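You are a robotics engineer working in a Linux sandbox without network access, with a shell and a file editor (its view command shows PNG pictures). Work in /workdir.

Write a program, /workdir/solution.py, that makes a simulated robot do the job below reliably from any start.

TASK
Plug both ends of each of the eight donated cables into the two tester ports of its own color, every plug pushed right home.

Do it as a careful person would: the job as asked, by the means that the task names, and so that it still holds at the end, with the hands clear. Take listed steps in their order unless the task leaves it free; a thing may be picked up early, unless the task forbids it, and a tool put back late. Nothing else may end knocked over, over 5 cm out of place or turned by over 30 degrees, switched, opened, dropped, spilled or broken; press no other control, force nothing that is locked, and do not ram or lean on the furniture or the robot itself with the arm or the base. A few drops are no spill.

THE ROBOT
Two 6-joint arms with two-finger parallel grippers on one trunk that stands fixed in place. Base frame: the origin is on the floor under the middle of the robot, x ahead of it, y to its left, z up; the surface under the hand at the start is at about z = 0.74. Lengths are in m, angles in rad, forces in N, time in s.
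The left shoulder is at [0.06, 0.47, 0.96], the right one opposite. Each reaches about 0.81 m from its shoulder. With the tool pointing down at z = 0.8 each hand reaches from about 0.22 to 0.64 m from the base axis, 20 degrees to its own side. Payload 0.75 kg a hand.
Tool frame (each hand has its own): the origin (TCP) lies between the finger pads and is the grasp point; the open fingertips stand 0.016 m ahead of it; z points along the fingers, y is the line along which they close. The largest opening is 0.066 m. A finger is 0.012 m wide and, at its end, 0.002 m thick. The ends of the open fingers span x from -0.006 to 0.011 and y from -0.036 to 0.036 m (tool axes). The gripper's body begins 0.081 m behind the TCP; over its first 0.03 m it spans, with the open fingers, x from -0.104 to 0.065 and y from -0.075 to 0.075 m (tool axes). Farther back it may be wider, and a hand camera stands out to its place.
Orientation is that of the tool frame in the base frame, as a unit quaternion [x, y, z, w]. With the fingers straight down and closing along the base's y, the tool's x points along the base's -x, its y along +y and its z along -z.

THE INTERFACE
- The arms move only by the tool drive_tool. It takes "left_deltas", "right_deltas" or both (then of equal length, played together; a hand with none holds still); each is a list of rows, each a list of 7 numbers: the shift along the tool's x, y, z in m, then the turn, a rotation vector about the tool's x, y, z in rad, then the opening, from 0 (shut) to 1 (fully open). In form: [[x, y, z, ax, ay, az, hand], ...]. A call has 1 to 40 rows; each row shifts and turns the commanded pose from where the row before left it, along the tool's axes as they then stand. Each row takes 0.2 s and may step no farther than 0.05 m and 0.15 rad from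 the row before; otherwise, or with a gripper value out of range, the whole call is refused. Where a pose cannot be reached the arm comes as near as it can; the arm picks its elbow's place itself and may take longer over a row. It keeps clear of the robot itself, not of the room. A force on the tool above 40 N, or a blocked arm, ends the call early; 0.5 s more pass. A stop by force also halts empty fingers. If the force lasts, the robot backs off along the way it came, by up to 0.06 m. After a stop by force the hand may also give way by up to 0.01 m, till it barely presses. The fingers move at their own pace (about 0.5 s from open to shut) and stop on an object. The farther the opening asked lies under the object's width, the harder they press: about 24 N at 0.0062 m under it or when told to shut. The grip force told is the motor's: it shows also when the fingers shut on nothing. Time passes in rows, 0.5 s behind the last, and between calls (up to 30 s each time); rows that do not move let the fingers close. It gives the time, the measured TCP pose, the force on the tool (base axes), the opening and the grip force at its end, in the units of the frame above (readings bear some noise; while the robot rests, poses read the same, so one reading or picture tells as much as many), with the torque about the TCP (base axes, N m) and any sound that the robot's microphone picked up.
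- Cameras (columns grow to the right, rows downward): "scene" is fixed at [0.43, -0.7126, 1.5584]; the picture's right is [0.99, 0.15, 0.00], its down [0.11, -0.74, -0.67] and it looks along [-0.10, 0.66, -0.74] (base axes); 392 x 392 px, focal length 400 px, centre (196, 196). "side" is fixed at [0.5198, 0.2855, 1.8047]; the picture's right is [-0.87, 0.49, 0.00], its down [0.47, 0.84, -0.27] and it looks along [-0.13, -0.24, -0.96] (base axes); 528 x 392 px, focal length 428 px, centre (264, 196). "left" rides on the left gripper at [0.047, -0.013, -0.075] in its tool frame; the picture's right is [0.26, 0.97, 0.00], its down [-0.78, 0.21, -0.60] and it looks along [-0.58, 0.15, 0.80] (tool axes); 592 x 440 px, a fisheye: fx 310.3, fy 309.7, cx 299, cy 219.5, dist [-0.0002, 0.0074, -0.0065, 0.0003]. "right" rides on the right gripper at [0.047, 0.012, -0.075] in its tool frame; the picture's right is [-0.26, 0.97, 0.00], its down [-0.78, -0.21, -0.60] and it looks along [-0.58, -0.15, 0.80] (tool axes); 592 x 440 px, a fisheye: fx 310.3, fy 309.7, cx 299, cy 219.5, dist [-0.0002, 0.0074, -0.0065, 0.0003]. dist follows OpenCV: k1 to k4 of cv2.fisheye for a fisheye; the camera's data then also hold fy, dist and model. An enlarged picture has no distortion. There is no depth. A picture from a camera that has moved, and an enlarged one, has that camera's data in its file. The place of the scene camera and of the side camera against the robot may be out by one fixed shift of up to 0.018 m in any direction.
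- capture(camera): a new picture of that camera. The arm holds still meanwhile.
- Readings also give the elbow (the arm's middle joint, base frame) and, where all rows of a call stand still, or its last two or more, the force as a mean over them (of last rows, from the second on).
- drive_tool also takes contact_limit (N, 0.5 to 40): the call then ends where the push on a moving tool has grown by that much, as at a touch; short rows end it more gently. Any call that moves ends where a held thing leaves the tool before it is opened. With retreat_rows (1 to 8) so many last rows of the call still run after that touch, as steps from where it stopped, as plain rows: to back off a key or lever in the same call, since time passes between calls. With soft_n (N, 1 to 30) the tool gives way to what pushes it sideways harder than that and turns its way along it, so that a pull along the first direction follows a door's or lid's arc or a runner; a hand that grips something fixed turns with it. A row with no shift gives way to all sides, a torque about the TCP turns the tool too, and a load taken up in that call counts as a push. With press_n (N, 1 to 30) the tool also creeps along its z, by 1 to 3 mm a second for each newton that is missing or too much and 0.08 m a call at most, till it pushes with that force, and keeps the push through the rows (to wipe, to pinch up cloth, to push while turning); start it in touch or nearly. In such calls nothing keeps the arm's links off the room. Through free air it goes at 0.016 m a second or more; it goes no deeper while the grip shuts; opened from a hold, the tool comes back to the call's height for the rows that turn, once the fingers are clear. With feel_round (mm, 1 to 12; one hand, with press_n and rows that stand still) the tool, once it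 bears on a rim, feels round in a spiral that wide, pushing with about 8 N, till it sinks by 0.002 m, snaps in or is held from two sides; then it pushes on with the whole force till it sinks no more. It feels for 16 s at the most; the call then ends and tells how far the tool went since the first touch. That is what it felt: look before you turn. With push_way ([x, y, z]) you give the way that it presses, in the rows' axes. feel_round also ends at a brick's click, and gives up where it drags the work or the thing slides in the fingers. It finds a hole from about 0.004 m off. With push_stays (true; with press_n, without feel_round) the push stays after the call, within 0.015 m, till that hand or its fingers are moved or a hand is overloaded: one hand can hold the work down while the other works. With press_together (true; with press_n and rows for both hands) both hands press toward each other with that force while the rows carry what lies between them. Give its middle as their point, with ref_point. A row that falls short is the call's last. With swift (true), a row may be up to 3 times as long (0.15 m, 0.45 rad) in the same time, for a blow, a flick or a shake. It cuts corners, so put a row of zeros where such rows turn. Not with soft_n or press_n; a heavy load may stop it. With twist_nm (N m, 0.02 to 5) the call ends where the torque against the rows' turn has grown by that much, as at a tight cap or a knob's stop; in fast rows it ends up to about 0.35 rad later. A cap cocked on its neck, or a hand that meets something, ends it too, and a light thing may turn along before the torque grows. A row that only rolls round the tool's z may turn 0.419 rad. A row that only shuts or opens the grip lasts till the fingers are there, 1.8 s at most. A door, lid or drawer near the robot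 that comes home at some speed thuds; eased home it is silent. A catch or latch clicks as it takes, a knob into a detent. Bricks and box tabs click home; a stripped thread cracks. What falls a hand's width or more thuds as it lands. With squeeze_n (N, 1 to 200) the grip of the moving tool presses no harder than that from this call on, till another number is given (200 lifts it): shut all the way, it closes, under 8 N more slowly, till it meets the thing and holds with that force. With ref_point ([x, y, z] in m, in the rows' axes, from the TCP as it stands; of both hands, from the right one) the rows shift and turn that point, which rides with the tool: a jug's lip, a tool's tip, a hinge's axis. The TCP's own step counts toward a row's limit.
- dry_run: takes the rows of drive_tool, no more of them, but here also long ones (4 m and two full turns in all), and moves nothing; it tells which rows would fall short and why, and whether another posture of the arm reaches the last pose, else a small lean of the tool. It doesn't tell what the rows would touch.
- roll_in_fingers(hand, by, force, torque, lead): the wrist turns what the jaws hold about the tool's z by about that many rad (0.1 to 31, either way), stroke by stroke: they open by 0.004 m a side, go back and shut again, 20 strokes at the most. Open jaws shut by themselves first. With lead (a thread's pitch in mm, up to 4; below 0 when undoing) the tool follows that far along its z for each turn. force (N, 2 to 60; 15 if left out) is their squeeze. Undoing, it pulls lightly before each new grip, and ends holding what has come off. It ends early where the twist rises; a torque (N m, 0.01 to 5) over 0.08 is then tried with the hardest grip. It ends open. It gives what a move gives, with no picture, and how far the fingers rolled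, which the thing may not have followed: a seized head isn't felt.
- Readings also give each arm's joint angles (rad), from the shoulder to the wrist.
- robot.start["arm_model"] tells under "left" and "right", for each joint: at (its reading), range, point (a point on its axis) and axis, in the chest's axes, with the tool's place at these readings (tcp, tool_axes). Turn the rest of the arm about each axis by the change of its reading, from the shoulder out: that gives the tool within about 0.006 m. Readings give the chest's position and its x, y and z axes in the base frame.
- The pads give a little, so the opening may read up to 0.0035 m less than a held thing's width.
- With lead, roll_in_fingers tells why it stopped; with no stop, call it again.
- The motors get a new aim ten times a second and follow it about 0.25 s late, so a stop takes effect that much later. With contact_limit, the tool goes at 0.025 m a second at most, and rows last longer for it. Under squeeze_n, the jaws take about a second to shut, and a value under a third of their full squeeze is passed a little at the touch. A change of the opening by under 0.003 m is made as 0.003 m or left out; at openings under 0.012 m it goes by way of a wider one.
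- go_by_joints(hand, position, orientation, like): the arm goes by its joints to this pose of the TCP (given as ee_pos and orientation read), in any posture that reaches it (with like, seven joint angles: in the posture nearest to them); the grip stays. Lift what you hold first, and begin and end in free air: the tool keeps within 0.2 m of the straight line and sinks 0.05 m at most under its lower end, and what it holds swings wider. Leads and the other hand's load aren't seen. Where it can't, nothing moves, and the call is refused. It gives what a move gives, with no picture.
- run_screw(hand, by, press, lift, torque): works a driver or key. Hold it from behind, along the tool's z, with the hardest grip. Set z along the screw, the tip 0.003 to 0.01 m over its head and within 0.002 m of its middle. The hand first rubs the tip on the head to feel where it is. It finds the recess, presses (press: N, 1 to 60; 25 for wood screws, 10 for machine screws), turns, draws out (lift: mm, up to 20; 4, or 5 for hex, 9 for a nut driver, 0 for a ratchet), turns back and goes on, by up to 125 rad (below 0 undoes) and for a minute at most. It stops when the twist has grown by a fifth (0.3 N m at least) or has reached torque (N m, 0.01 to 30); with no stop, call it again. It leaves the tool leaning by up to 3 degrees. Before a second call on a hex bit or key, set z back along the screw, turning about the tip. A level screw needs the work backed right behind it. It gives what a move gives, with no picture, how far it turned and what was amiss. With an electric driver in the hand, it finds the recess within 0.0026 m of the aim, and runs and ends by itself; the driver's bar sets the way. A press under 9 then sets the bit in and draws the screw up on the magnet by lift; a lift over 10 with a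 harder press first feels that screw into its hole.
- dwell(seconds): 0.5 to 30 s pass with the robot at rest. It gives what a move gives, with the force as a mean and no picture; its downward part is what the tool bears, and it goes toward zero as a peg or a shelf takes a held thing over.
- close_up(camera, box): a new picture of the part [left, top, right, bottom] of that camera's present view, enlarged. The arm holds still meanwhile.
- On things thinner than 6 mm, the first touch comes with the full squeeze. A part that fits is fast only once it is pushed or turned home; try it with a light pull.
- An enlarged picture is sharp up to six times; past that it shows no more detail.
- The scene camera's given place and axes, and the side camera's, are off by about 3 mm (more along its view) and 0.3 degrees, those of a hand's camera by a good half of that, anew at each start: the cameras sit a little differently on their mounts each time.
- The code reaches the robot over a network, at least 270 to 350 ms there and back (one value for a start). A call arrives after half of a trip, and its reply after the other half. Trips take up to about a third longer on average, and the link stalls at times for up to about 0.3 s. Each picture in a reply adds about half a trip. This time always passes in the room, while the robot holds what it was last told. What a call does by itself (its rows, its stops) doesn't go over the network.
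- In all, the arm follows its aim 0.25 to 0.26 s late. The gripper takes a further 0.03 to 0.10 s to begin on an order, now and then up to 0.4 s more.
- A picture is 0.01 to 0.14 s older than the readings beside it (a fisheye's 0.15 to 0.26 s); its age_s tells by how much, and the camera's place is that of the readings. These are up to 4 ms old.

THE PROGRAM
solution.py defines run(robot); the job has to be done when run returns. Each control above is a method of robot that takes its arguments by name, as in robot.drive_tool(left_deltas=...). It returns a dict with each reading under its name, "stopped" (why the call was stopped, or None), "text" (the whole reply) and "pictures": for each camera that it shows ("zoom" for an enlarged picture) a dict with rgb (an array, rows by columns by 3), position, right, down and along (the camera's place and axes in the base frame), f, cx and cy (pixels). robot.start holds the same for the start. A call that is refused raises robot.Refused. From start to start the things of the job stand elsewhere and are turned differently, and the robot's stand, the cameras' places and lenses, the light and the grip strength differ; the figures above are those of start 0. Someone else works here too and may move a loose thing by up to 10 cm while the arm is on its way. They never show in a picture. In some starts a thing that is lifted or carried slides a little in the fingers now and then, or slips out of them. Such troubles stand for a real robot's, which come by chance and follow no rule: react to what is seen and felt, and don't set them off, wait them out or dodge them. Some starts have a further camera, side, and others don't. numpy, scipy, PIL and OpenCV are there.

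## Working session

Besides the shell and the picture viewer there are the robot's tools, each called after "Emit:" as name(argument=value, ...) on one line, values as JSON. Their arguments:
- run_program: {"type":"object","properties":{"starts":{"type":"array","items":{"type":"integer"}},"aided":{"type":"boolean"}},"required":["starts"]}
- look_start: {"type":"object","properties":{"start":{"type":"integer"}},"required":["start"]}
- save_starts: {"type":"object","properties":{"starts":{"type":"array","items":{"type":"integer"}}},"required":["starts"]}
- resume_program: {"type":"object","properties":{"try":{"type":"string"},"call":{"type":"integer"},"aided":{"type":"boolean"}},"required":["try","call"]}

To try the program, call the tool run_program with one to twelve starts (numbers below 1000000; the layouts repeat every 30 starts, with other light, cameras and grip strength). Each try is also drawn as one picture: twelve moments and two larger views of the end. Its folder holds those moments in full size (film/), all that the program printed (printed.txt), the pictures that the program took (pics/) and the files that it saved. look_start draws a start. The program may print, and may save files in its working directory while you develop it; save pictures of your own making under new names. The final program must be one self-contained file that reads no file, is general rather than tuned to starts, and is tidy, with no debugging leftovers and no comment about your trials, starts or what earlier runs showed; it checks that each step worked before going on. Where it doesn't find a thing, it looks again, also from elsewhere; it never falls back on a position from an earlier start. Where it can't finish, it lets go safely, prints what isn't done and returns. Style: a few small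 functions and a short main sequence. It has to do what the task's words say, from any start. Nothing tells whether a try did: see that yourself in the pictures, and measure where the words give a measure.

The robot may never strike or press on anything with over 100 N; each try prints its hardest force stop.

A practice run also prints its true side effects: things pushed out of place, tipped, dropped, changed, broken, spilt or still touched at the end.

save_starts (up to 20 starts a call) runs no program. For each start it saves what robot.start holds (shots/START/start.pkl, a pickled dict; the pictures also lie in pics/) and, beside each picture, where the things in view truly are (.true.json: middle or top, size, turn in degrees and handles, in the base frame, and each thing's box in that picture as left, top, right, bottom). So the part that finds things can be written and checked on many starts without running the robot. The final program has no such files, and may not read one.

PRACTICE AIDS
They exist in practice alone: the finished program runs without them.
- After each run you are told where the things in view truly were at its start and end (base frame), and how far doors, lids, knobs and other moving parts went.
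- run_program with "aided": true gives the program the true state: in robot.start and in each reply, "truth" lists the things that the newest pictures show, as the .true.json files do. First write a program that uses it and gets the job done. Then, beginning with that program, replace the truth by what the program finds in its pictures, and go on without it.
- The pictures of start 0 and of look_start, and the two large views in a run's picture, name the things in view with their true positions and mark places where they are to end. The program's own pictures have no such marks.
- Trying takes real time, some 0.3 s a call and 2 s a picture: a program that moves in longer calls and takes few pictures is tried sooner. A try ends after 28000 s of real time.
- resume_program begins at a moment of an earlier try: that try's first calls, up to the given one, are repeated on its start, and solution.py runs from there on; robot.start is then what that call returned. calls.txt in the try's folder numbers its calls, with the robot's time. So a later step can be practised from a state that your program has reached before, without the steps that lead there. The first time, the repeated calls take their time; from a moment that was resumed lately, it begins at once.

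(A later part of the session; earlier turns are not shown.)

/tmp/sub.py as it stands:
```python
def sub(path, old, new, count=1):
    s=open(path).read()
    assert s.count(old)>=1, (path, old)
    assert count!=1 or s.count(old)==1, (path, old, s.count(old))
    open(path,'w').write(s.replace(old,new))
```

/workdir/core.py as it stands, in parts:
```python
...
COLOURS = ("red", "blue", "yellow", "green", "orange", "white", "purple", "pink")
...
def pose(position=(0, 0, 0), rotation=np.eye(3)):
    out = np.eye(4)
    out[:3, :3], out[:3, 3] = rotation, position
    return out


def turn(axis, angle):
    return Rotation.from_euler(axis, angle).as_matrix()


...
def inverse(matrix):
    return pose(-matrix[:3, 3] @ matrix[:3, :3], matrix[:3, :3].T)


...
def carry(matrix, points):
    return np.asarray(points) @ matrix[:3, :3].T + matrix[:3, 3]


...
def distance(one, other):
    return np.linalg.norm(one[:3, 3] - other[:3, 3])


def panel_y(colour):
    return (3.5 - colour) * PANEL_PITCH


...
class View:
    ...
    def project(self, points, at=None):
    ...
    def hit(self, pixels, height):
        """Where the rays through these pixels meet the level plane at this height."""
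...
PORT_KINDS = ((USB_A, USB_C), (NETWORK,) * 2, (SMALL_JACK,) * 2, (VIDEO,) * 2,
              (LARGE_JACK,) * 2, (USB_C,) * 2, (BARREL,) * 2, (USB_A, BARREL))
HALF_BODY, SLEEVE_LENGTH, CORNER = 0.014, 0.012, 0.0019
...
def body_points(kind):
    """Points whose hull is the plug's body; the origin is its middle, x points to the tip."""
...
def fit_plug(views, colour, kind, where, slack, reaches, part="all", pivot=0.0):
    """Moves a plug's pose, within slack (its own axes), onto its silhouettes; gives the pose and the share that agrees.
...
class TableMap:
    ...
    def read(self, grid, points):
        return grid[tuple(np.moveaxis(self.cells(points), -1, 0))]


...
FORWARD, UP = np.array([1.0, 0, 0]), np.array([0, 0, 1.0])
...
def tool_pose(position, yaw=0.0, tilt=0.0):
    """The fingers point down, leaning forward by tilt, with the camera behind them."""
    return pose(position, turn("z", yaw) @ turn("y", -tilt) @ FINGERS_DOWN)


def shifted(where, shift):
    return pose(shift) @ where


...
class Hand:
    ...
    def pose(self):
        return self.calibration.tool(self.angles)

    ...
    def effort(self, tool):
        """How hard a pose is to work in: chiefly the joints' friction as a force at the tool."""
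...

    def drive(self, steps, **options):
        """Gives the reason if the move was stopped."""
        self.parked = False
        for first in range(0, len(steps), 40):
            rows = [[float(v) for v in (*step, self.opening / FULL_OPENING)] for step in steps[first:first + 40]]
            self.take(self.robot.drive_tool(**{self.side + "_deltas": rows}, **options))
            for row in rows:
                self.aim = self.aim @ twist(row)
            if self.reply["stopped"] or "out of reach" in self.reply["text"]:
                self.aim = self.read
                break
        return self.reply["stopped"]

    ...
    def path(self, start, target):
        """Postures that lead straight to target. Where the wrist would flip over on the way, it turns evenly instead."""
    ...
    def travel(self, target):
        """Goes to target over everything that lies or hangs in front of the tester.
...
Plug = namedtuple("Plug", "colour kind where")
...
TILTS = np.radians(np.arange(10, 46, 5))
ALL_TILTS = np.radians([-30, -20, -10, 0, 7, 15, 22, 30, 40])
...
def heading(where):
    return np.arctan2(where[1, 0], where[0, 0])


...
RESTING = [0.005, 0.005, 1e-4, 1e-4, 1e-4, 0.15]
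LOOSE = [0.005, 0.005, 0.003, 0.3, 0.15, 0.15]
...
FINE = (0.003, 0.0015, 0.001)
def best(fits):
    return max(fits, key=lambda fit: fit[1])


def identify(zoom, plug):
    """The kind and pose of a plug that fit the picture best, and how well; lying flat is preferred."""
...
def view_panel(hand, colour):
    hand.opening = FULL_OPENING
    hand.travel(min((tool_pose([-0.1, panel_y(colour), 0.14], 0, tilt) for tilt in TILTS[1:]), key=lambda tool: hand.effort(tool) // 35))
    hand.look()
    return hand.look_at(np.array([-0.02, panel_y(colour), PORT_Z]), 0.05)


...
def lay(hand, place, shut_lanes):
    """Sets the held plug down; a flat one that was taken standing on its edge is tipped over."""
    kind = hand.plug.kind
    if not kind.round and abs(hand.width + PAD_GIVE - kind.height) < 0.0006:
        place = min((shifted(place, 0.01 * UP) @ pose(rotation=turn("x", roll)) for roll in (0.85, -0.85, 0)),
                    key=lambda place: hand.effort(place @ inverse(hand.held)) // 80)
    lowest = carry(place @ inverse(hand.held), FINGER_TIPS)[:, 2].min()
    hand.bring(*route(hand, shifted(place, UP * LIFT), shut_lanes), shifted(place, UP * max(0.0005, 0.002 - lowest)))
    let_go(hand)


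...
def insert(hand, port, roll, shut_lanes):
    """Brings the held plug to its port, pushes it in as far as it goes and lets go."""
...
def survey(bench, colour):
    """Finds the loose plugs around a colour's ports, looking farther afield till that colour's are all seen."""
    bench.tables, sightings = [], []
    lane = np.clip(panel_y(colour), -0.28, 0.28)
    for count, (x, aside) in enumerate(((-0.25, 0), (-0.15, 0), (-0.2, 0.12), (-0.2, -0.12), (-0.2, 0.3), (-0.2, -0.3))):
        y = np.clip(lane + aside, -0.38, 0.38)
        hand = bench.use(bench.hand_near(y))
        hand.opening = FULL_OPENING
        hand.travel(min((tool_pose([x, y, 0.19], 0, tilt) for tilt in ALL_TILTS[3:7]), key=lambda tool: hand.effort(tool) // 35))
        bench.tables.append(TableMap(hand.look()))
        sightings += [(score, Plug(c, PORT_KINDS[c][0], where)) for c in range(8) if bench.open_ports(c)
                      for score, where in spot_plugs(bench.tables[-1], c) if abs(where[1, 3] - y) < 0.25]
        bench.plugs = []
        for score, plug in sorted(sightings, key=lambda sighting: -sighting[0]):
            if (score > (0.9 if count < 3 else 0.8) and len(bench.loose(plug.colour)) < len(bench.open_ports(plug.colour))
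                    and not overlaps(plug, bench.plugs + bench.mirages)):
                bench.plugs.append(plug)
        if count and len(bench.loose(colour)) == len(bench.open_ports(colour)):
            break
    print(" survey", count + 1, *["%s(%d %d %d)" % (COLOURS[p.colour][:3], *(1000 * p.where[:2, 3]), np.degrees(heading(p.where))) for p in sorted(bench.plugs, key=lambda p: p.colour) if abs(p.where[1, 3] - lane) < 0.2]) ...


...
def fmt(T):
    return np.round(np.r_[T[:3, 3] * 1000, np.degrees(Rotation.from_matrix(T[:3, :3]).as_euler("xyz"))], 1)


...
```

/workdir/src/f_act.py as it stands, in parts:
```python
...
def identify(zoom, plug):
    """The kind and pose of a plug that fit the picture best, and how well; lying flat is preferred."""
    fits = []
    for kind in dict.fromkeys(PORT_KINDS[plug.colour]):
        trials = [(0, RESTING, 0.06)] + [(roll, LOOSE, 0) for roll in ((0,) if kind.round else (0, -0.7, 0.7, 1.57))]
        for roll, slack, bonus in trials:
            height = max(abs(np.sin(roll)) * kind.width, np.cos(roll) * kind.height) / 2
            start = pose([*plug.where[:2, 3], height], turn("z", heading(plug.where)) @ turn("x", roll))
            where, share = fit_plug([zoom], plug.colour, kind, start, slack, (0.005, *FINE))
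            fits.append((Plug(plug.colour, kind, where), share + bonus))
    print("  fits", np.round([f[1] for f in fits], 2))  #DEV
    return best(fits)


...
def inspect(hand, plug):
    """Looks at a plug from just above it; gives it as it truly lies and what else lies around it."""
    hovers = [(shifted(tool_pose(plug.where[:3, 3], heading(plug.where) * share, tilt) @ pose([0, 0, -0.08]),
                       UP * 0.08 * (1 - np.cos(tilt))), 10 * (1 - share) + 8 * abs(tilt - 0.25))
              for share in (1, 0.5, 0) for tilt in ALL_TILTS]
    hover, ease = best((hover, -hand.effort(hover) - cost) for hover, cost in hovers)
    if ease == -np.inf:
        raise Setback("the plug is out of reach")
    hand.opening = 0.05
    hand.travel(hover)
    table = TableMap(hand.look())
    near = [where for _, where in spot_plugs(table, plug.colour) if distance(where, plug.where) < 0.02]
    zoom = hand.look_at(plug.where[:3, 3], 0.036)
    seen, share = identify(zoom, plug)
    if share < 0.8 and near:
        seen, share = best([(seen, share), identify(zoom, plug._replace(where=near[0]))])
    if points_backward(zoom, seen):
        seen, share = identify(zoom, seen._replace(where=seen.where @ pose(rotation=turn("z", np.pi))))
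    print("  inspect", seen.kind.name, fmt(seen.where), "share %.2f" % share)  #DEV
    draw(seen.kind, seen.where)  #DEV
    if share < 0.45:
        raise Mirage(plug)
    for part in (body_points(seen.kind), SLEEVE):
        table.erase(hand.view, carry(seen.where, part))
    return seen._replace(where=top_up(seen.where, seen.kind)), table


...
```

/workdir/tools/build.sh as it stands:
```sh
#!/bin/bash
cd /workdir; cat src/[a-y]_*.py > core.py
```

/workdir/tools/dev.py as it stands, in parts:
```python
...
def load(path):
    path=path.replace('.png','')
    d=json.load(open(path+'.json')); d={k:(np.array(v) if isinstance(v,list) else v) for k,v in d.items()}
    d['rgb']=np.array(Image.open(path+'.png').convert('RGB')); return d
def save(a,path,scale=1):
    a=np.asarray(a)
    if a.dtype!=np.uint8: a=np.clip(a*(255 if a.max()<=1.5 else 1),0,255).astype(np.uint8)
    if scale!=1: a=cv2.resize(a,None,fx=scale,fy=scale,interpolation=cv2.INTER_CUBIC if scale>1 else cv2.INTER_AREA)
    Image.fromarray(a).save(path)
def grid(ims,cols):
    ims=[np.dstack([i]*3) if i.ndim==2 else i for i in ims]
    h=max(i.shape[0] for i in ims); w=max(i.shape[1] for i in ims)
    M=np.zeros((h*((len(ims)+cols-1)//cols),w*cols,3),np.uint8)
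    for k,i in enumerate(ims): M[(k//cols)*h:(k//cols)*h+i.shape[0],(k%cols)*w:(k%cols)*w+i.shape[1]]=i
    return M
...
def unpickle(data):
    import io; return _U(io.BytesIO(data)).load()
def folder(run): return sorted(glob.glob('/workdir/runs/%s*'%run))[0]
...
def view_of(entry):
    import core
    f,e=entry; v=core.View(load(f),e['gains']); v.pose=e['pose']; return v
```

```bash
cd /workdir && cp -r src src_v5 && python3 - <<'E'
import sys; sys.path.insert(0,'/tmp')
from sub import sub
sub('src/f_act.py',"""    hand.travel(min((tool_pose([-0.1, panel_y(colour), 0.14], 0, tilt) for tilt in TILTS[1:]), key=lambda tool: hand.effort(tool) // 35))
""","""    hand.travel(hand.first_easy([tool_pose([-0.1, panel_y(colour), 0.14], 0, tilt) for tilt in TILTS[1:]]))
""")
sub('src/g_job.py',"""        hand.travel(min((tool_pose([x, y, 0.19], 0, tilt) for tilt in ALL_TILTS[3:7]), key=lambda tool: hand.effort(tool) // 35))
""","""        hand.travel(hand.first_easy([tool_pose([x, y, 0.19], 0, tilt) for tilt in ALL_TILTS[3:7]]))
""")
sub('src/d_hand.py',"""    def drive(self, steps, **options):
""","""    def first_easy(self, tools):
        return min(tools, key=lambda tool: min(self.effort(tool), 1000) // 35)

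    def drive(self, steps, **options):
""")
sub('src/f_act.py',"""        place = min((shifted(place, 0.01 * UP) @ pose(rotation=turn("x", roll)) for roll in (0.85, -0.85, 0)),
                    key=lambda place: hand.effort(place @ inverse(hand.held)) // 80)
""","""        place = shifted(place, 0.01 * UP)
        tipped = (place @ pose(rotation=turn("x", roll)) for roll in (0.85, -0.85))
        place = next((other for other in tipped if hand.effort(other @ inverse(hand.held)) < 80), place)
""")
E
bash tools/build.sh; cat tools/dev.py | head -50
cat > /tmp/t10.py <<'E'
import sys; sys.path[:0]=['/workdir','/workdir/tools']
from dev import *
import core, io, contextlib, time
from core import *
np.set_printoptions(precision=2,suppress=True,linewidth=200)
I=pickle.load(open('/tmp/inspects.pkl','rb'))
print(len(I), {o['run'][:3] for o in I})
out=[]
t0=time.time()
for o in I:
    v=view_of((o['f'],o['e']))
    plug=Plug(o['colour'],o['kind'],pose(o['point'],turn('z',heading(o['where']))))
    with contextlib.redirect_stdout(io.StringIO()):
        seen,share=identify(v,plug)
    low=carry(seen.where,body_points(seen.kind))[:,2].min()
    out.append((o['run'],o['call'],o['colour'],share,low,seen))
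print(time.time()-t0)
pickle.dump(out,open('/tmp/id0.pkl','wb'))
for r in out:
    if r[3]<0.8 or r[4]<-0.0012: print(r[0],r[1],COLOURS[r[2]],'%.2f low %.1f'%(r[3],1000*r[4]),fmt(r[5].where))
E
python3 /tmp/t10.py
```

```text
import json, numpy as np, cv2, glob, pickle
from PIL import Image
np.set_printoptions(precision=4,suppress=True,linewidth=170)
def load(path):
    path=path.replace('.png','')
    d=json.load(open(path+'.json')); d={k:(np.array(v) if isinstance(v,list) else v) for k,v in d.items()}
    d['rgb']=np.array(Image.open(path+'.png').convert('RGB')); return d
def save(a,path,scale=1):
    a=np.asarray(a)
    if a.dtype!=np.uint8: a=np.clip(a*(255 if a.max()<=1.5 else 1),0,255).astype(np.uint8)
    if scale!=1: a=cv2.resize(a,None,fx=scale,fy=scale,interpolation=cv2.INTER_CUBIC if scale>1 else cv2.INTER_AREA)
    Image.fromarray(a).save(path)
def grid(ims,cols):
    ims=[np.dstack([i]*3) if i.ndim==2 else i for i in ims]
    h=max(i.shape[0] for i in ims); w=max(i.shape[1] for i in ims)
    M=np.zeros((h*((len(ims)+cols-1)//cols),w*cols,3),np.uint8)
    for k,i in enumerate(ims): M[(k//cols)*h:(k//cols)*h+i.shape[0],(k%cols)*w:(k%cols)*w+i.shape[1]]=i
    return M
class _U(pickle.Unpickler):
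    def find_class(self, module, name):
        return super().find_class('core' if module.startswith('core') else module, name)
def unpickle(data):
    import io; return _U(io.BytesIO(data)).load()
def folder(run): return sorted(glob.glob('/workdir/runs/%s*'%run))[0]
def log_of(run): return unpickle(open(folder(run)+'/log.pkl','rb').read())
def pictures(run):
    """call number -> (file, log entry)"""
    run=sorted(glob.glob('/workdir/runs/%s*'%run))[0]
    log=unpickle(open(run+'/log.pkl','rb').read())
    files=[f for f in sorted(glob.glob(run+'/pics/*.png'),key=lambda f:int(f.split('/')[-1].split('_')[0])) if not f.split('/')[-1].startswith('000_')]
    keys=sorted(log['pics'])
    if len(files)>len(keys)+3: files=files[-len(keys):]
    return {k:(f,log['pics'][k]) for k,f in zip(keys,files)}
def view_of(entry):
    import core
    f,e=entry; v=core.View(load(f),e['gains']); v.pose=e['pose']; return v
1219 {'030', '031', '027'}
69.23438358306885
027_start34 46 blue 0.88 low -1.9 [-86.2 299.2   5.6  -0.8  -2.2  27.9]
027_start35 145 blue 0.69 low -0.0 [-185.6  311.6    6.9   -0.     0.    45.2]
027_start35 243 blue 0.66 low 0.8 [-64.2 183.3  13.1  20.4  19.9 -67.2]
027_start36 683 green 0.57 low -4.5 [ -42.8 -110.4    3.8   -7.8    6.3  -35.5]
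027_start37 250 blue 0.76 low 0.5 [-228.   136.     8.5   12.     0.1  -88.6]
027_start37 747 white 0.70 low 0.0 [-123.8 -310.     5.1    0.    -0.   -36.7]
027_start37 1057 orange 0.78 low 0.0 [-131.9   26.1    7.4    0.    -0.    63.6]
027_start39 109 blue 0.57 low -0.6 [-54.8 361.3   8.1  96.1  -3.2 -30.5]
027_start39 123 blue 0.44 low -0.1 [-59.3 363.7   8.2  79.5  -0.3 -30.6]
027_start39 137 blue 0.43 low -0.0 [-61.5 365.3   6.9   0.    0.  -30.7]
027_start39 784 green 0.77 low 0.2 [-27.9 -92.4   6.7  -0.2   2.9  -3.1]
027_start39 822 green 0.59 low -0.0 [ -34.3 -109.7    5.9   -0.     0.   -13.9]
027_start40 368 blue 0.56 low 3.6 [-90.8  61.3  15.2 -71.2  14.8 -60.7]
027_start42 265 yellow 0.64 low 0.0 [-51.7 164.    6.1   0.    0.  -48.6]
027_start42 1329 white 0.77 low 1.6 [ -28.  -160.4   12.    22.    19.   -42.5]
027_start42 1408 white 0.71 low -3.6 [-146.6 -199.     3.4   23.9    0.6  -73.1]
027_start43 139 blue 0.53 low -9.9 [-191.6  347.    -0.1    5.4  -12.    33.4]
027_start44 98 blue 0.70 low 0.0 [-190.2  354.2    6.9    0.    -0.    15.6]
027_start45 388 blue 0.77 low -0.4 [-137.9  159.4    7.2    4.5   -1.5  -60.1]
030_start36 99 blue 0.76 low -0.0 [-182.4  295.3    6.9    0.    -0.    16.3]
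030_start36 115 blue 0.79 low -0.0 [-169.7  311.6    6.9   -0.     0.    27.8]
030_start36 339 white 0.06 low 0.0 [-51.   94.5   5.1   0.    0.  112.5]
030_start36 465 green 0.67 low -1.0 [ -44.1 -108.6    6.1   -1.5    4.7  -36.3]
030_start36 683 white 0.69 low -2.2 [-168.5  -11.2    6.7   -2.9  -17.4  152.4]
030_start36 747 white 0.74 low 0.0 [-199.9   52.1    5.1    0.    -0.   165.5]
030_start36 858 white 0.69 low -2.8 [-153.  -153.1    6.5   66.8    7.1 -143.9]
030_start36 907 white 0.78 low -2.3 [-158.3 -141.1    5.1   -0.   -11.5 -152.2]
030_start36 920 white 0.77 low 1.1 [-159.7 -141.6    6.8    0.8   -2.6   31.1]
030_start36 2071 white 0.70 low 5.0 [-135.5 -161.2   11.8   -3.8   -6.9 -126.2]
030_start36 2074 white 0.66 low 0.0 [-140.  -167.     5.1    0.     0.  -126.2]
030_start37 219 blue 0.78 low 0.1 [-230.2  131.     8.1   11.4   -0.8  -88.5]
030_start39 465 white 0.74 low 0.7 [-65.1 -85.6   9.1  23.2   7.2 -64.2]
030_start39 485 white 0.71 low 1.4 [-65.5 -83.3  10.   29.8   7.  -61.6]
030_start39 642 white 0.63 low -9.4 [-148.6   56.8   -0.1  -53.7    7.1   80.4]
030_start39 645 white 0.64 low -0.1 [-150.    52.4    5.5    0.2    2.2   81.5]
030_start39 718 white 0.72 low 13.7 [-244.  -203.    23.   102.4    8.5 -125.1]
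030_start39 1086 white 0.77 low 0.1 [-165.1 -194.6    5.2    0.     0.   -62.6]
030_start39 1113 white 0.52 low 3.1 [-155.4 -189.6   11.5  119.8   -2.5  -63.1]
030_start39 1129 white 0.79 low 0.2 [-162.5 -171.9    6.2   10.5   -0.5  -70.9]
030_start39 1147 white 0.78 low -0.0 [-169.8 -175.3    5.9    9.    -0.3  -66.5]
030_start49 101 blue 0.77 low -0.0 [-185.6  340.     6.9   -0.     0.     0.6]
030_start52 146 blue 0.76 low -0.0 [-187.1  301.1    6.9   -0.     0.    12.5]
030_start54 113 blue 0.65 low -0.0 [-171.1  347.     6.9   -0.     0.    28.9]
030_start54 426 white 0.06 low 0.0 [-162.5   51.     5.1    0.     0.     0. ]
030_start57 1121 pink 0.16 low 0.0 [ -25.2 -263.5    6.4    0.     0.    47.2]
030_start57 1131 pink 0.15 low -0.0 [ -28.  -268.2    5.4   -0.     0.    26.9]
030_start57 1141 pink 0.17 low 0.0 [ -25.7 -263.8    6.4    0.     0.    46.8]
030_start57 1151 pink 0.20 low -5.8 [ -23.2 -268.8    5.5  -42.8   12.2   -0.6]
030_start57 1279 white 0.49 low 5.8 [-187.9 -179.3   18.1  -50.6   24.1   44.3]
030_start57 1296 white 0.36 low -5.8 [-189.3 -176.7    6.1  -25.5   26.4   75.7]
030_start57 1343 pink 0.29 low -2.6 [ -16.  -279.5    9.1   46.5   13.3   31.3]
030_start57 1372 pink 0.11 low 1.9 [ -51.9 -289.1   10.9  100.     0.   -40.5]
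030_start57 1437 pink 0.06 low 0.0 [ -91.  -235.     5.4    0.     0.   -42.3]
030_start57 1489 pink 0.53 low -5.2 [-142.7 -265.6    5.4   54.8   -6.5  102.6]
030_start57 1492 pink 0.49 low 0.0 [-142.3 -262.4    6.4    0.    -0.   101.2]
030_start57 1514 pink 0.43 low 1.0 [-130.8 -279.9   12.1   90.    13.3  -80.5]
030_start57 1531 pink 0.20 low 0.0 [-109.1 -246.1    6.4   -0.    -0.    62.3]
030_start57 1541 pink 0.27 low 1.3 [-110.5 -248.    13.1  103.2   14.1   41.7]
030_start57 1585 pink 0.47 low 11.0 [-123.9 -283.4   20.3  102.8    0.9   56.2]
030_start57 1642 pink 0.78 low -0.0 [ -20.8 -366.1    5.4   -0.     0.   -40. ]
031_start46 142 blue 0.74 low 0.0 [-192.4  308.1    6.9    0.    -0.     3.7]
031_start53 128 blue 0.65 low 0.0 [-180.1  332.6    6.9    0.    -0.   -39.2]
031_start53 143 blue 0.79 low -0.0 [-186.   302.1    6.9   -0.     0.    30.7]
031_start53 668 green 0.90 low -1.5 [-130.    -6.8    4.8    0.5   -1.5    5.4]
031_start66 764 green 0.58 low -5.5 [ -41.6 -111.2    2.8  -12.2    3.2  -37.1]
031_start66 1023 orange 0.52 low 1.7 [-71.6 -95.7  11.1  -1.8  10.4 -57. ]
031_start66 1187 white 0.68 low -7.0 [-41.2 -92.5   2.  111.7   5.8  22.6]
031_start84 327 white 0.06 low 0.0 [-49.5  98.    5.1   0.    0.   -7.5]
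031_start87 657 green 0.88 low -1.7 [-62.8 -24.1   4.8  -1.9  -1.9   4.1]
```

```bash
cd /workdir && cat > /tmp/t11.py <<'E'
import sys; sys.path[:0]=['/workdir','/workdir/tools']
from dev import *
import core, io, contextlib, time
from core import *
np.set_printoptions(precision=2,suppress=True,linewidth=200)
I=pickle.load(open('/tmp/inspects.pkl','rb')); O=pickle.load(open('/tmp/id0.pkl','rb'))
def identify2(zoom, plug, rise=0, pitch=0):
    fits = []
    for kind in dict.fromkeys(PORT_KINDS[plug.colour]):
        trials = [(0, RESTING, 0.06)]*(rise==0) + [(roll, LOOSE, 0) for roll in ((0,) if kind.round else (0, -0.7, 0.7, 1.57))]
        for roll, slack, bonus in trials:
            height = max(abs(np.sin(roll)) * kind.width, np.cos(roll) * kind.height) / 2 + rise
            p = zoom.hit(zoom.project(plug.where[:3,3]), height)
            start = pose(p, turn("z", heading(plug.where)) @ turn("y",pitch) @ turn("x", roll))
            where, share = fit_plug([zoom], plug.colour, kind, start, slack, (0.005, *FINE))
            sunk = max(0, -0.001 - carry(where, body_points(kind))[:, 2].min())
            fits.append((Plug(plug.colour, kind, where), share + bonus - 40*sunk))
    return best(fits)
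ims=[]
for o,r in zip(I,O):
    if not (0.3<r[3]<0.8 or r[4]<-0.0012) or o['run']=='030_start57': continue
    v=view_of((o['f'],o['e']))
    plug=Plug(o['colour'],o['kind'],pose(o['point'],turn('z',heading(o['where']))))
    a=identify2(v,plug)
    b=best(identify2(v,plug._replace(where=a[0].where@pose([x,0,0]))) for x in (-0.006,0,0.006))
    c=best(identify2(v,a[0],0.007,p) for p in (0.25,-0.25))
    print(r[0],r[1],COLOURS[r[2]],'%.2f | %.2f %.2f %.2f'%(r[3],a[1],b[1],c[1]),fmt(r[5].where),fmt(best([a,b,c])[0].where))
    im=np.ascontiguousarray((v.rgb*255).astype(np.uint8))
    for pl,col in ((r[5],(255,0,255)),(best([a,b,c])[0],(0,255,255))):
        h=cv2.convexHull(v.project(carry(pl.where,body_points(pl.kind))).astype(np.float32))
        cv2.polylines(im,[np.int32(h)],True,col,1)
    im=cv2.resize(im,(260,260)); cv2.putText(im,r[0][1:3]+'_'+r[0][9:]+' %d'%r[1],(3,14),0,0.45,(0,0,0),1)
    if distance(r[5].where,best([a,b,c])[0].where)>0.0015: ims.append(im)
save(grid(ims,6),'/workdir/v/a.png')
E
python3 /tmp/t11.py
```

```text
027_start34 46 blue 0.88 | 0.85 0.86 0.87 [-86.2 299.2   5.6  -0.8  -2.2  27.9] [-86.5 298.9   6.1  -0.8  -2.2  27.9]
027_start35 145 blue 0.69 | 0.69 0.69 0.62 [-185.6  311.6    6.9   -0.     0.    45.2] [-185.6  311.6    6.9   -0.     0.    45.2]
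027_start35 243 blue 0.66 | 0.66 0.68 0.68 [-64.2 183.3  13.1  20.4  19.9 -67.2] [-64.3 183.4  13.2  20.4  20.  -67.2]
027_start36 683 green 0.57 | 0.68 0.90 0.82 [ -42.8 -110.4    3.8   -7.8    6.3  -35.5] [ -44.4 -108.4    5.9   -0.    -0.   -34.9]
027_start37 250 blue 0.76 | 0.77 0.77 0.78 [-228.   136.     8.5   12.     0.1  -88.6] [-228.1  136.8   10.    11.     4.   -88.5]
027_start37 747 white 0.70 | 0.71 0.90 0.72 [-123.8 -310.     5.1    0.    -0.   -36.7] [-126.3 -308.1    5.1    0.     0.   -36.8]
027_start37 1057 orange 0.78 | 0.78 0.78 0.74 [-131.9   26.1    7.4    0.    -0.    63.6] [-131.9   26.1    7.4    0.    -0.    63.6]
027_start39 109 blue 0.57 | 0.56 0.95 0.90 [-54.8 361.3   8.1  96.1  -3.2 -30.5] [-52.7 359.9   6.9  -0.   -0.  -30.6]
027_start39 123 blue 0.44 | 0.44 0.95 0.53 [-59.3 363.7   8.2  79.5  -0.3 -30.6] [-52.6 360.1   6.9  -0.   -0.  -30.6]
027_start39 137 blue 0.43 | 0.43 0.95 0.53 [-61.5 365.3   6.9   0.    0.  -30.7] [-52.6 360.    6.9  -0.   -0.  -30.6]
027_start39 784 green 0.77 | 0.76 0.76 0.78 [-27.9 -92.4   6.7  -0.2   2.9  -3.1] [-28.4 -92.5   7.1  -0.1   3.   -3. ]
027_start39 822 green 0.59 | 0.59 0.59 0.47 [ -34.3 -109.7    5.9   -0.     0.   -13.9] [ -34.3 -109.7    5.9   -0.     0.   -13.9]
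027_start40 368 blue 0.56 | 0.54 0.58 0.58 [-90.8  61.3  15.2 -71.2  14.8 -60.7] [-90.9  61.7  15.6 108.7  15.1 -60.7]
027_start42 265 yellow 0.64 | 0.64 0.64 0.59 [-51.7 164.    6.1   0.    0.  -48.6] [-51.7 164.    6.1   0.    0.  -48.7]
027_start42 1329 white 0.77 | 0.77 0.78 0.77 [ -28.  -160.4   12.    22.    19.   -42.5] [ -28.1 -160.3   12.2   22.1   19.1  -42.6]
027_start42 1408 white 0.71 | 0.88 0.88 0.88 [-146.6 -199.     3.4   23.9    0.6  -73.1] [-147.3 -195.4    7.4   11.     0.   -73. ]
027_start43 139 blue 0.53 | 0.26 0.77 0.70 [-191.6  347.    -0.1    5.4  -12.    33.4] [-187.5  351.5    6.9   -0.    -0.    30.2]
027_start44 98 blue 0.70 | 0.70 0.71 0.67 [-190.2  354.2    6.9    0.    -0.    15.6] [-190.2  354.2    6.9    0.    -0.    15.6]
027_start45 388 blue 0.77 | 0.77 0.78 0.78 [-137.9  159.4    7.2    4.5   -1.5  -60.1] [-137.9  159.4    7.1    4.5   -1.7  -60.1]
030_start36 99 blue 0.76 | 0.76 0.76 0.70 [-182.4  295.3    6.9    0.    -0.    16.3] [-182.4  295.3    6.9    0.    -0.    16.3]
030_start36 115 blue 0.79 | 0.79 0.79 0.73 [-169.7  311.6    6.9   -0.     0.    27.8] [-169.7  311.6    6.9   -0.     0.    27.8]
030_start36 465 green 0.67 | 0.67 0.89 0.82 [ -44.1 -108.6    6.1   -1.5    4.7  -36.3] [ -44.2 -108.5    5.9    0.    -0.   -35. ]
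030_start36 683 white 0.69 | 0.64 0.69 0.71 [-168.5  -11.2    6.7   -2.9  -17.4  152.4] [-176.6   -6.    16.8   71.7  -10.5  153. ]
030_start36 747 white 0.74 | 0.79 0.85 0.83 [-199.9   52.1    5.1    0.    -0.   165.5] [-203.5   53.     5.1    0.     0.   165.6]
030_start36 858 white 0.69 | 0.67 0.94 0.88 [-153.  -153.1    6.5   66.8    7.1 -143.9] [-152.  -153.4    5.1   -0.    -0.  -148. ]
030_start36 907 white 0.78 | 0.71 0.73 0.78 [-158.3 -141.1    5.1   -0.   -11.5 -152.2] [-161.1 -141.9   10.2    7.3  -16.8 -153.4]
030_start36 920 white 0.77 | 0.80 0.84 0.78 [-159.7 -141.6    6.8    0.8   -2.6   31.1] [-159.4 -142.6    5.1    0.    -0.    29.5]
030_start36 2071 white 0.70 | 0.69 0.92 0.74 [-135.5 -161.2   11.8   -3.8   -6.9 -126.2] [-137.3 -163.3    5.1    0.    -0.  -126.4]
030_start36 2074 white 0.66 | 0.70 0.94 0.88 [-140.  -167.     5.1    0.     0.  -126.2] [-137.3 -163.3    5.1    0.     0.  -126.2]
030_start37 219 blue 0.78 | 0.78 0.78 0.78 [-230.2  131.     8.1   11.4   -0.8  -88.5] [-230.2  131.     8.1   11.4   -0.8  -88.5]
030_start39 465 white 0.74 | 0.74 0.74 0.74 [-65.1 -85.6   9.1  23.2   7.2 -64.2] [-65.1 -85.7   9.   23.2   7.2 -64.2]
030_start39 485 white 0.71 | 0.71 0.71 0.72 [-65.5 -83.3  10.   29.8   7.  -61.6] [-65.7 -82.8  10.4  29.7   7.2 -61.6]
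030_start39 642 white 0.63 | 0.63 0.63 0.63 [-148.6   56.8   -0.1  -53.7    7.1   80.4] [-149.8   52.3    5.7    0.1    2.3   81.4]
030_start39 645 white 0.64 | 0.64 0.65 0.66 [-150.    52.4    5.5    0.2    2.2   81.5] [-150.4   51.2    6.4   -0.8    3.2   81.3]
030_start39 718 white 0.72 | 0.73 0.85 0.82 [-244.  -203.    23.   102.4    8.5 -125.1] [-245.5 -202.6    5.1   -0.     0.  -124.5]
030_start39 1086 white 0.77 | 0.77 0.82 0.72 [-165.1 -194.6    5.2    0.     0.   -62.6] [-165.5 -193.5    6.5   10.4   -0.4  -62.7]
030_start39 1113 white 0.52 | 0.88 0.88 0.88 [-155.4 -189.6   11.5  119.8   -2.5  -63.1] [-157.3 -186.8    6.2   10.9   -1.   -63.1]
030_start39 1129 white 0.79 | 0.79 0.79 0.79 [-162.5 -171.9    6.2   10.5   -0.5  -70.9] [-162.5 -171.9    6.2   10.5   -0.5  -70.9]
030_start39 1147 white 0.78 | 0.78 0.78 0.78 [-169.8 -175.3    5.9    9.    -0.3  -66.5] [-169.8 -175.3    5.9    9.    -0.3  -66.5]
030_start49 101 blue 0.77 | 0.78 0.77 0.66 [-185.6  340.     6.9   -0.     0.     0.6] [-185.6  340.     6.9   -0.     0.     0.6]
030_start52 146 blue 0.76 | 0.64 0.76 0.65 [-187.1  301.1    6.9   -0.     0.    12.5] [-187.1  301.1    6.9   -0.     0.    12.5]
030_start54 113 blue 0.65 | 0.65 0.65 0.56 [-171.1  347.     6.9   -0.     0.    28.9] [-171.1  347.     6.9   -0.     0.    28.9]
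031_start46 142 blue 0.74 | 0.74 0.94 0.78 [-192.4  308.1    6.9    0.    -0.     3.7] [-193.7  308.     6.9    0.     0.     3.8]
031_start53 128 blue 0.65 | 0.65 0.82 0.61 [-180.1  332.6    6.9    0.    -0.   -39.2] [-175.5  328.9    6.9    0.     0.   -39.1]
031_start53 143 blue 0.79 | 0.79 0.80 0.81 [-186.   302.1    6.9   -0.     0.    30.7] [-186.6  301.7    8.     1.5    9.7   31.8]
031_start53 668 green 0.90 | 0.88 0.89 0.90 [-130.    -6.8    4.8    0.5   -1.5    5.4] [-130.7   -6.9    5.5    0.7   -0.9    5.5]
031_start66 764 green 0.58 | 0.42 0.84 0.79 [ -41.6 -111.2    2.8  -12.2    3.2  -37.1] [ -43.3 -108.2    5.9   -0.    -0.   -36.6]
031_start66 1023 orange 0.52 | 0.53 0.54 0.56 [-71.6 -95.7  11.1  -1.8  10.4 -57. ] [-72.  -94.3  13.5   6.7  13.1 -57.7]
031_start66 1187 white 0.68 | 0.53 0.85 0.85 [-41.2 -92.5   2.  111.7   5.8  22.6] [-45.5 -93.9   7.8 -73.3   0.1  23. ]
031_start87 657 green 0.88 | 0.85 0.86 0.88 [-62.8 -24.1   4.8  -1.9  -1.9   4.1] [-63.1 -23.9   5.5   0.5  -0.7   4.4]
```

View /workdir/v/a.png

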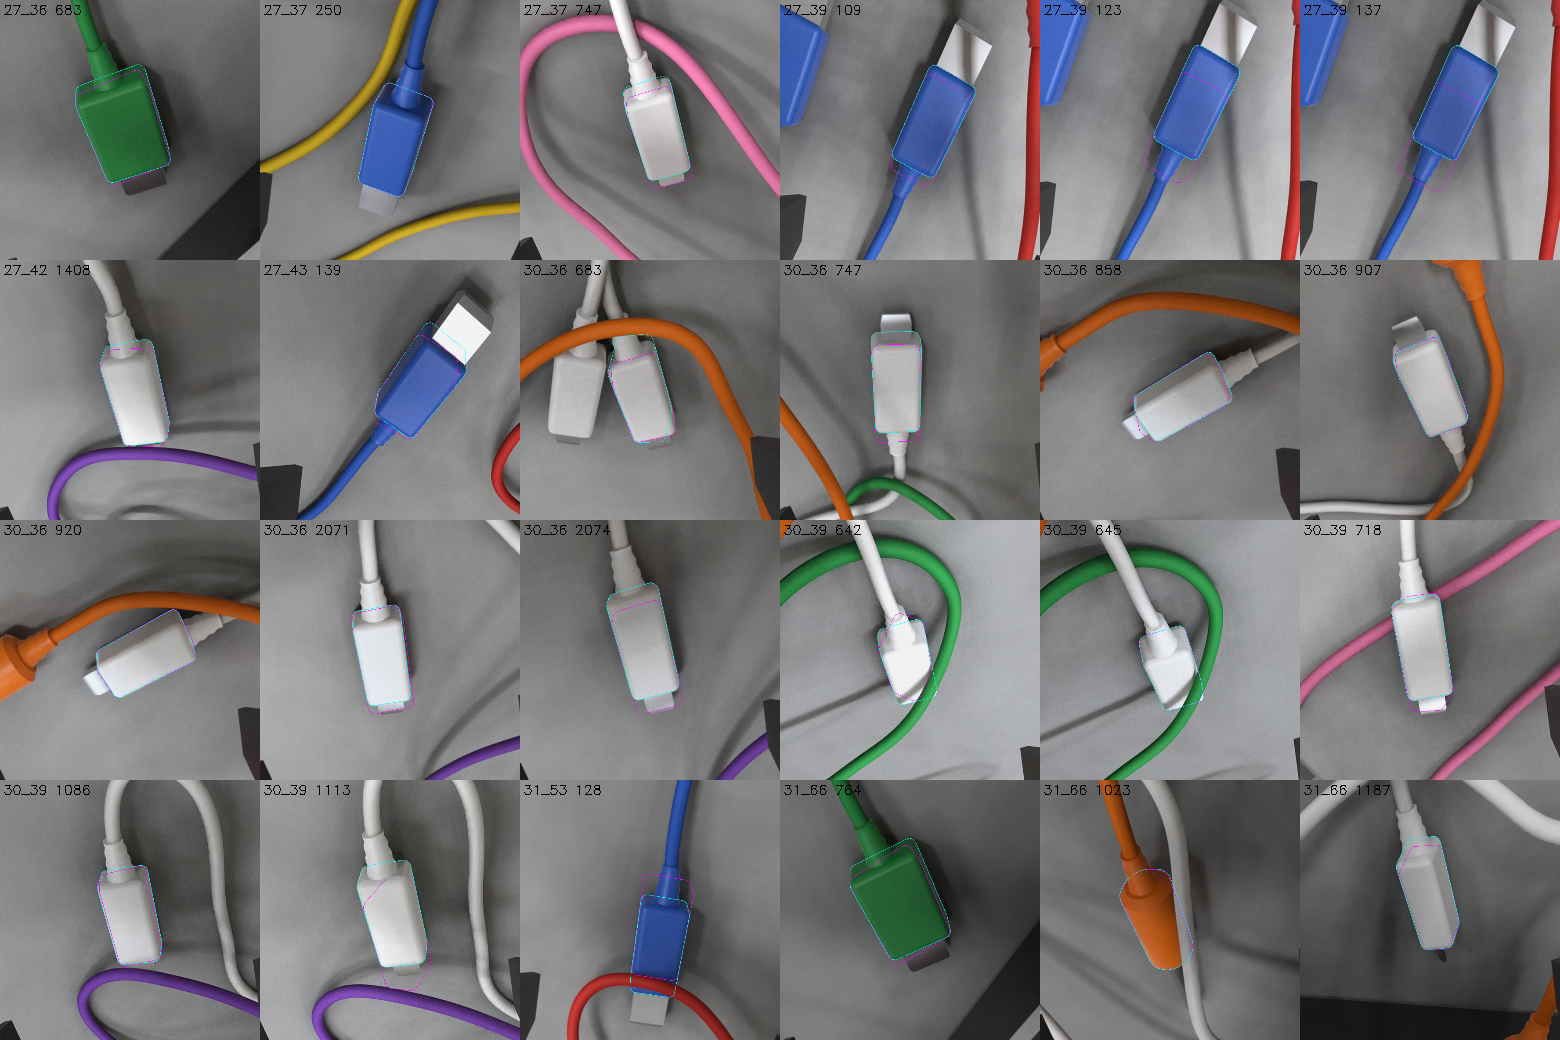

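```bash
cd /workdir && python3 - <<'E'
import sys; sys.path.insert(0,'/tmp')
from sub import sub
sub('src/f_act.py',"""            start = pose([*plug.where[:2, 3], height], turn("z", heading(plug.where)) @ turn("x", roll))
            where, share = fit_plug([zoom], plug.colour, kind, start, slack, (0.005, *FINE))
            fits.append((Plug(plug.colour, kind, where), share + bonus))
""","""            start = pose(zoom.hit(zoom.project(plug.where[:3, 3]), height), turn("z", heading(plug.where)) @ turn("x", roll))
            where, share = fit_plug([zoom], plug.colour, kind, start, slack, (0.005, *FINE))
            sunk = max(0, -0.001 - carry(where, body_points(kind))[:, 2].min())
            fits.append((Plug(plug.colour, kind, where), share + bonus - 40 * sunk))
""")
sub('src/f_act.py',"""    if share < 0.8 and near:
        seen, share = best([(seen, share), identify(zoom, plug._replace(where=near[0]))])
""","""    if share < 0.87:
        starts = near[:1] + [seen.where @ pose(x * FORWARD) for x in (-0.006, 0, 0.006)]
        seen, share = best([(seen, share)] + [identify(zoom, plug._replace(where=where)) for where in starts])
""")
E
grep -n "port [-1]" runs/031_start86/printed.txt | tail -20; grep -n -A14 "^orange" runs/031_start86/printed.txt | tail -70 | cut -c1-420
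```

```text
296:  port 1 [-2.5  0.6  0.3 -0.   0.  -1.5] share 0.30
297:  port -1 [ 0.3  0.2  0.2  0.   0.  -0.7] share 0.26
303:  port 1 [-1.1  0.3  0.4 -0.   0.1 -1. ] share 0.28
304:  port -1 [0.4 0.2 0.2 0.  0.  0.1] share 0.25
306:  port 1 [-0.9 -0.  -0.1  0.  -0.   0.3] share 0.30
307:  port -1 [ 0.   0.2 -0.  -0.  -0.  -0.8] share 0.29
309:  port 1 [-0.1  0.4 -0.   0.   0.  -0.9] share 0.28
310:  port -1 [ 0.5  0.2 -0.  -0.  -0.  -0.8] share 0.33
312:  port 1 [ 0.2  0.4  0.2 -0.   0.  -1.1] share 0.25
313:  port -1 [-0.1  0.3  0.3  0.   0.1 -0.1] share 0.28
315:  port 1 [ 0.6  0.4  0.1 -0.   0.  -0.7] share 0.29
316:  port -1 [-1.3  0.4  0.2  0.   0.  -1.8] share 0.28
318:  port 1 [-0.2  0.3  0.2 -0.   0.  -0.9] share 0.28
319:  port -1 [-0.7  0.4  0.  -0.   0.  -0.7] share 0.28
321:  port 1 [ 0.3  0.3 -0.1  0.  -0.   0.8] share 0.33
322:  port -1 [ 0.6  0.7  0.  -0.   0.  -0.4] share 0.38
324:  port 1 [-0.6  0.1 -0.1  0.  -0.  -0.4] share 0.30
325:  port -1 [-1.1  0.3 -0.  -0.  -0.  -1.7] share 0.30
327:  port 1 [-1.   0.3  0.4 -0.   0.1 -1.1] share 0.28
328:  port -1 [ 0.4  0.1  0.2  0.   0.  -0.7] share 0.26
270:orange t=1262 call 805 real 1855
271- survey 2 ora(-210 69 0) ora(-208 29 0)
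272-   missed by 10 811 
273-  fits [0.93 0.87]
274-  inspect large jack [-210.8   29.8    7.4   -0.    -0.    -4. ] share 0.93
275-  insert Port(colour=4, side=-1) right effort 34 tilt 45 roll 12
276-  at grip [ 0.1  0.6 -0.4 -0.3 -0.3 -0. ] None
277-  width 13.4 of 14.7 along -2.0 gaps [12. 12.]
278-  measure [-1.1  0.4  0.   0.  -0.2 -0. ] share 0.42
279-  measure [-0.1  0.5 -0.1  0.  -0.1 -0.1] share 0.45
280-   near [-2.2 -0.2 -0.1]
281-  push -0.1,0.9,0.2@0/11 1.2,0.1,0.0@0/12 3.3,1.0,0.3@0/10 5.0,0.8,0.2@0/10 6.2,0.7,0.3@0/11 8.5,0.5,0.0@0/11 9.5,0.6,0.3@0/13 10.4,1.0,-0.0@0/11 11.5,0.6,0.1@1/11 12.9,0.9,0.3@2/14 14.0,0.7,0.1@2/14 15.4,0.6,0.2@2/13 16.5,0.8,0.2@3/14 17.5,0.7,-0.0@3/16 18.1,0.8,-0.1@4/14 18.4,0.8,-0.1@5/16 19.3,1.1,0.1@7/17 19.6,1.0,0.0@8/22 20.3,0.8,-0.1@10/20 21.3,0.8,-0.0@11/19 23.1,1.0,0.2@12/17 24.6,0.8,0.2@11/19 26.5,1.0,
282:orange t=1346 call 858 real 1994
283-   missed by 10 859 
284- survey 2 ora(-196 66 97)
285-  fits [0.94 0.88]
286-  inspect large jack [-198.    62.7    7.4   -0.    -0.    98.5] share 0.94
287-  insert Port(colour=4, side=1) left effort 39 tilt 29 roll -24
288-  at grip [-0.2 -0.7 -0.9 -0.1  0.3  0.2] None
289-  width 13.4 of 14.7 along -2.0 gaps [12. 12.]
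290-  measure [-1.   0.6  0.3  0.  -0.2  0. ] share 0.37
291-  measure [ 0.  -0.1  0.5  0.  -0.2  0. ] share 0.37
292-   near [-1.7 -1.   0.6]
293-   near [-1.7  0.2 -0.4]
294-  push 0.6,0.1,1.1@0/7 1.5,0.2,-0.3@0/15 1.6,0.1,-0.3@0/16 5.7,0.9,1.1@2/7 8.2,0.8,0.7@0/13 10.2,0.5,0.3@0/15 10.5,-0.0,-0.3@0/17 10.5,-0.2,-0.6@1/15 11.0,-0.3,-0.6@4/12 11.7,-0.2,-0.3@5/9 12.0,-0.3,-0.4@6/13 12.6,-0.5,0.1@8/17 15.5,0.2,1.2@9/16 17.7,0.5,1.3@7/19 18.6,0.1,0.1@6/20 18.7,-0.1,-0.1@7/18 19.5,-0.3,-0.2@9/15 19.8,-0.3,-0.2@10/23 20.0,-0.5,-0.2@12/20 20.7,-0.7,-0.0@14/19 20.8,-0.8,-0.2@15/23 21.0,-1.0,
295:orange t=1456 call 921 real 2177
296-  port 1 [-2.5  0.6  0.3 -0.   0.  -1.5] share 0.30
297-  port -1 [ 0.3  0.2  0.2  0.   0.  -0.7] share 0.26
298-  askew [-2.3  0.7  0.2  0.   0.3 -1.1] [27.7 -0.2  0. ] share 0.26
299-  press width 5.1 tilt 45 [ 2.2 -1.9 -0.1  0.1  0.   0.2]
300-  push 26.1,-1.4,-0.4@0/9 26.1,-1.6,-0.5@2/5 26.3,-2.3,-0.9@4/4 26.2,-1.9,-1.0@6/11 26.2,-1.9,-0.8@8/8 26.4,-1.4,-1.0@11/12 26.7,-1.6,-0.3@13/11 26.9,-1.4,-0.4@14/13 26.9,-1.6,-0.6@16/14 26.9,-1.5,-0.6@19/20 27.3,-1.6,-0.0@21/17 no STOPPED stopped in row 3 (left hand): the arm was blocked; the commanded pose is now the measured one
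301-  shove [27.2 -0.5  0.1] [-0.  2.  0.] no stopped in row 6 (left hand): the arm was blocked; the commanded pose is now the measured one
302:orange t=1511 call 949 real 2248
303-  port 1 [-1.1  0.3  0.4 -0.   0.1 -1. ] share 0.28
304-  port -1 [0.4 0.2 0.2 0.  0.  0.1] share 0.25
305-red t=1519 call 953 real 2257
306-  port 1 [-0.9 -0.  -0.1  0.  -0.   0.3] share 0.30
307-  port -1 [ 0.   0.2 -0.  -0.  -0.  -0.8] share 0.29
308-blue t=1527 call 957 real 2265
309-  port 1 [-0.1  0.4 -0.   0.   0.  -0.9] share 0.28
310-  port -1 [ 0.5  0.2 -0.  -0.  -0.  -0.8] share 0.33
311-yellow t=1530 call 960 real 2269
312-  port 1 [ 0.2  0.4  0.2 -0.   0.  -1.1] share 0.25
313-  port -1 [-0.1  0.3  0.3  0.   0.1 -0.1] share 0.28
314-pink t=1533 call 963 real 2274
315-  port 1 [ 0.6  0.4  0.1 -0.   0.  -0.7] share 0.29
316-  port -1 [-1.3  0.4  0.2  0.   0.  -1.8] share 0.28
--
326:orange t=1560 call 978 real 2300
327-  port 1 [-1.   0.3  0.4 -0.   0.1 -1.1] share 0.28
328-  port -1 [ 0.4  0.1  0.2  0.   0.  -0.7] share 0.26
329-cpu 69
330-                                                                                                    
331-                                                                                                    
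332-                                                                                                    
333-                                                                                                    
334-                                                                                                    
335-                                                                                                    
336-                                                                                                    
337-                                                                                                    
338-                                                                                                    
339-                                                                                                    
340-                                                                                                    
```

```bash
cd /workdir && bash tools/build.sh && cat > /tmp/t12.py <<'E'
import sys; sys.path[:0]=['/workdir','/workdir/tools']
from dev import *
from core import *
import zlib
np.set_printoptions(precision=1,suppress=True,linewidth=200)
R=pickle.load(open('/tmp/ports_all.pkl','rb'))
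last={}
for r in R: last[r['run'],tuple(r['port'])]=r
def short(w): return 1000*(carry(w,[HALF_BODY,0,0])[0])
for run in sorted({k[0] for k in last}):
    f=max(glob.glob(folder(run)+'/state_*.z'),key=lambda f:int(f.split('_')[-1][:-2]))
    b=unpickle(zlib.decompress(open(f,'rb').read()))
    print(run,[(COLOURS[p.colour],p.side,np.array([short(r['w4']) for r in R if r['run']==run and tuple(r['port'])==tuple(p)])) for p in b.filled-b.snapped])
E
python3 /tmp/t12.py; ls runs/031_start86 | head -8; grep -h "blocked" runs/03[01]*/printed.txt | cut -c1-60,200- | wc -l
```

```text
030_start35 []
030_start36 []
030_start37 []
030_start39 []
030_start42 []
030_start44 []
030_start49 []
030_start51 []
030_start52 [('yellow', 1, array([-1. ,  0.2,  0.1,  0.1]))]
030_start54 []
030_start56 []
030_start57 []
031_start46 []
031_start47 []
031_start48 []
031_start50 []
031_start53 []
031_start55 []
031_start66 []
031_start74 []
031_start81 []
031_start84 []
031_start86 [('orange', 1, array([-2.9, -1.8, -1.8]))]
031_start87 []
calls.txt
film
film.png
log.pkl
pics
printed.txt
solution.py
state_115.z
21
```

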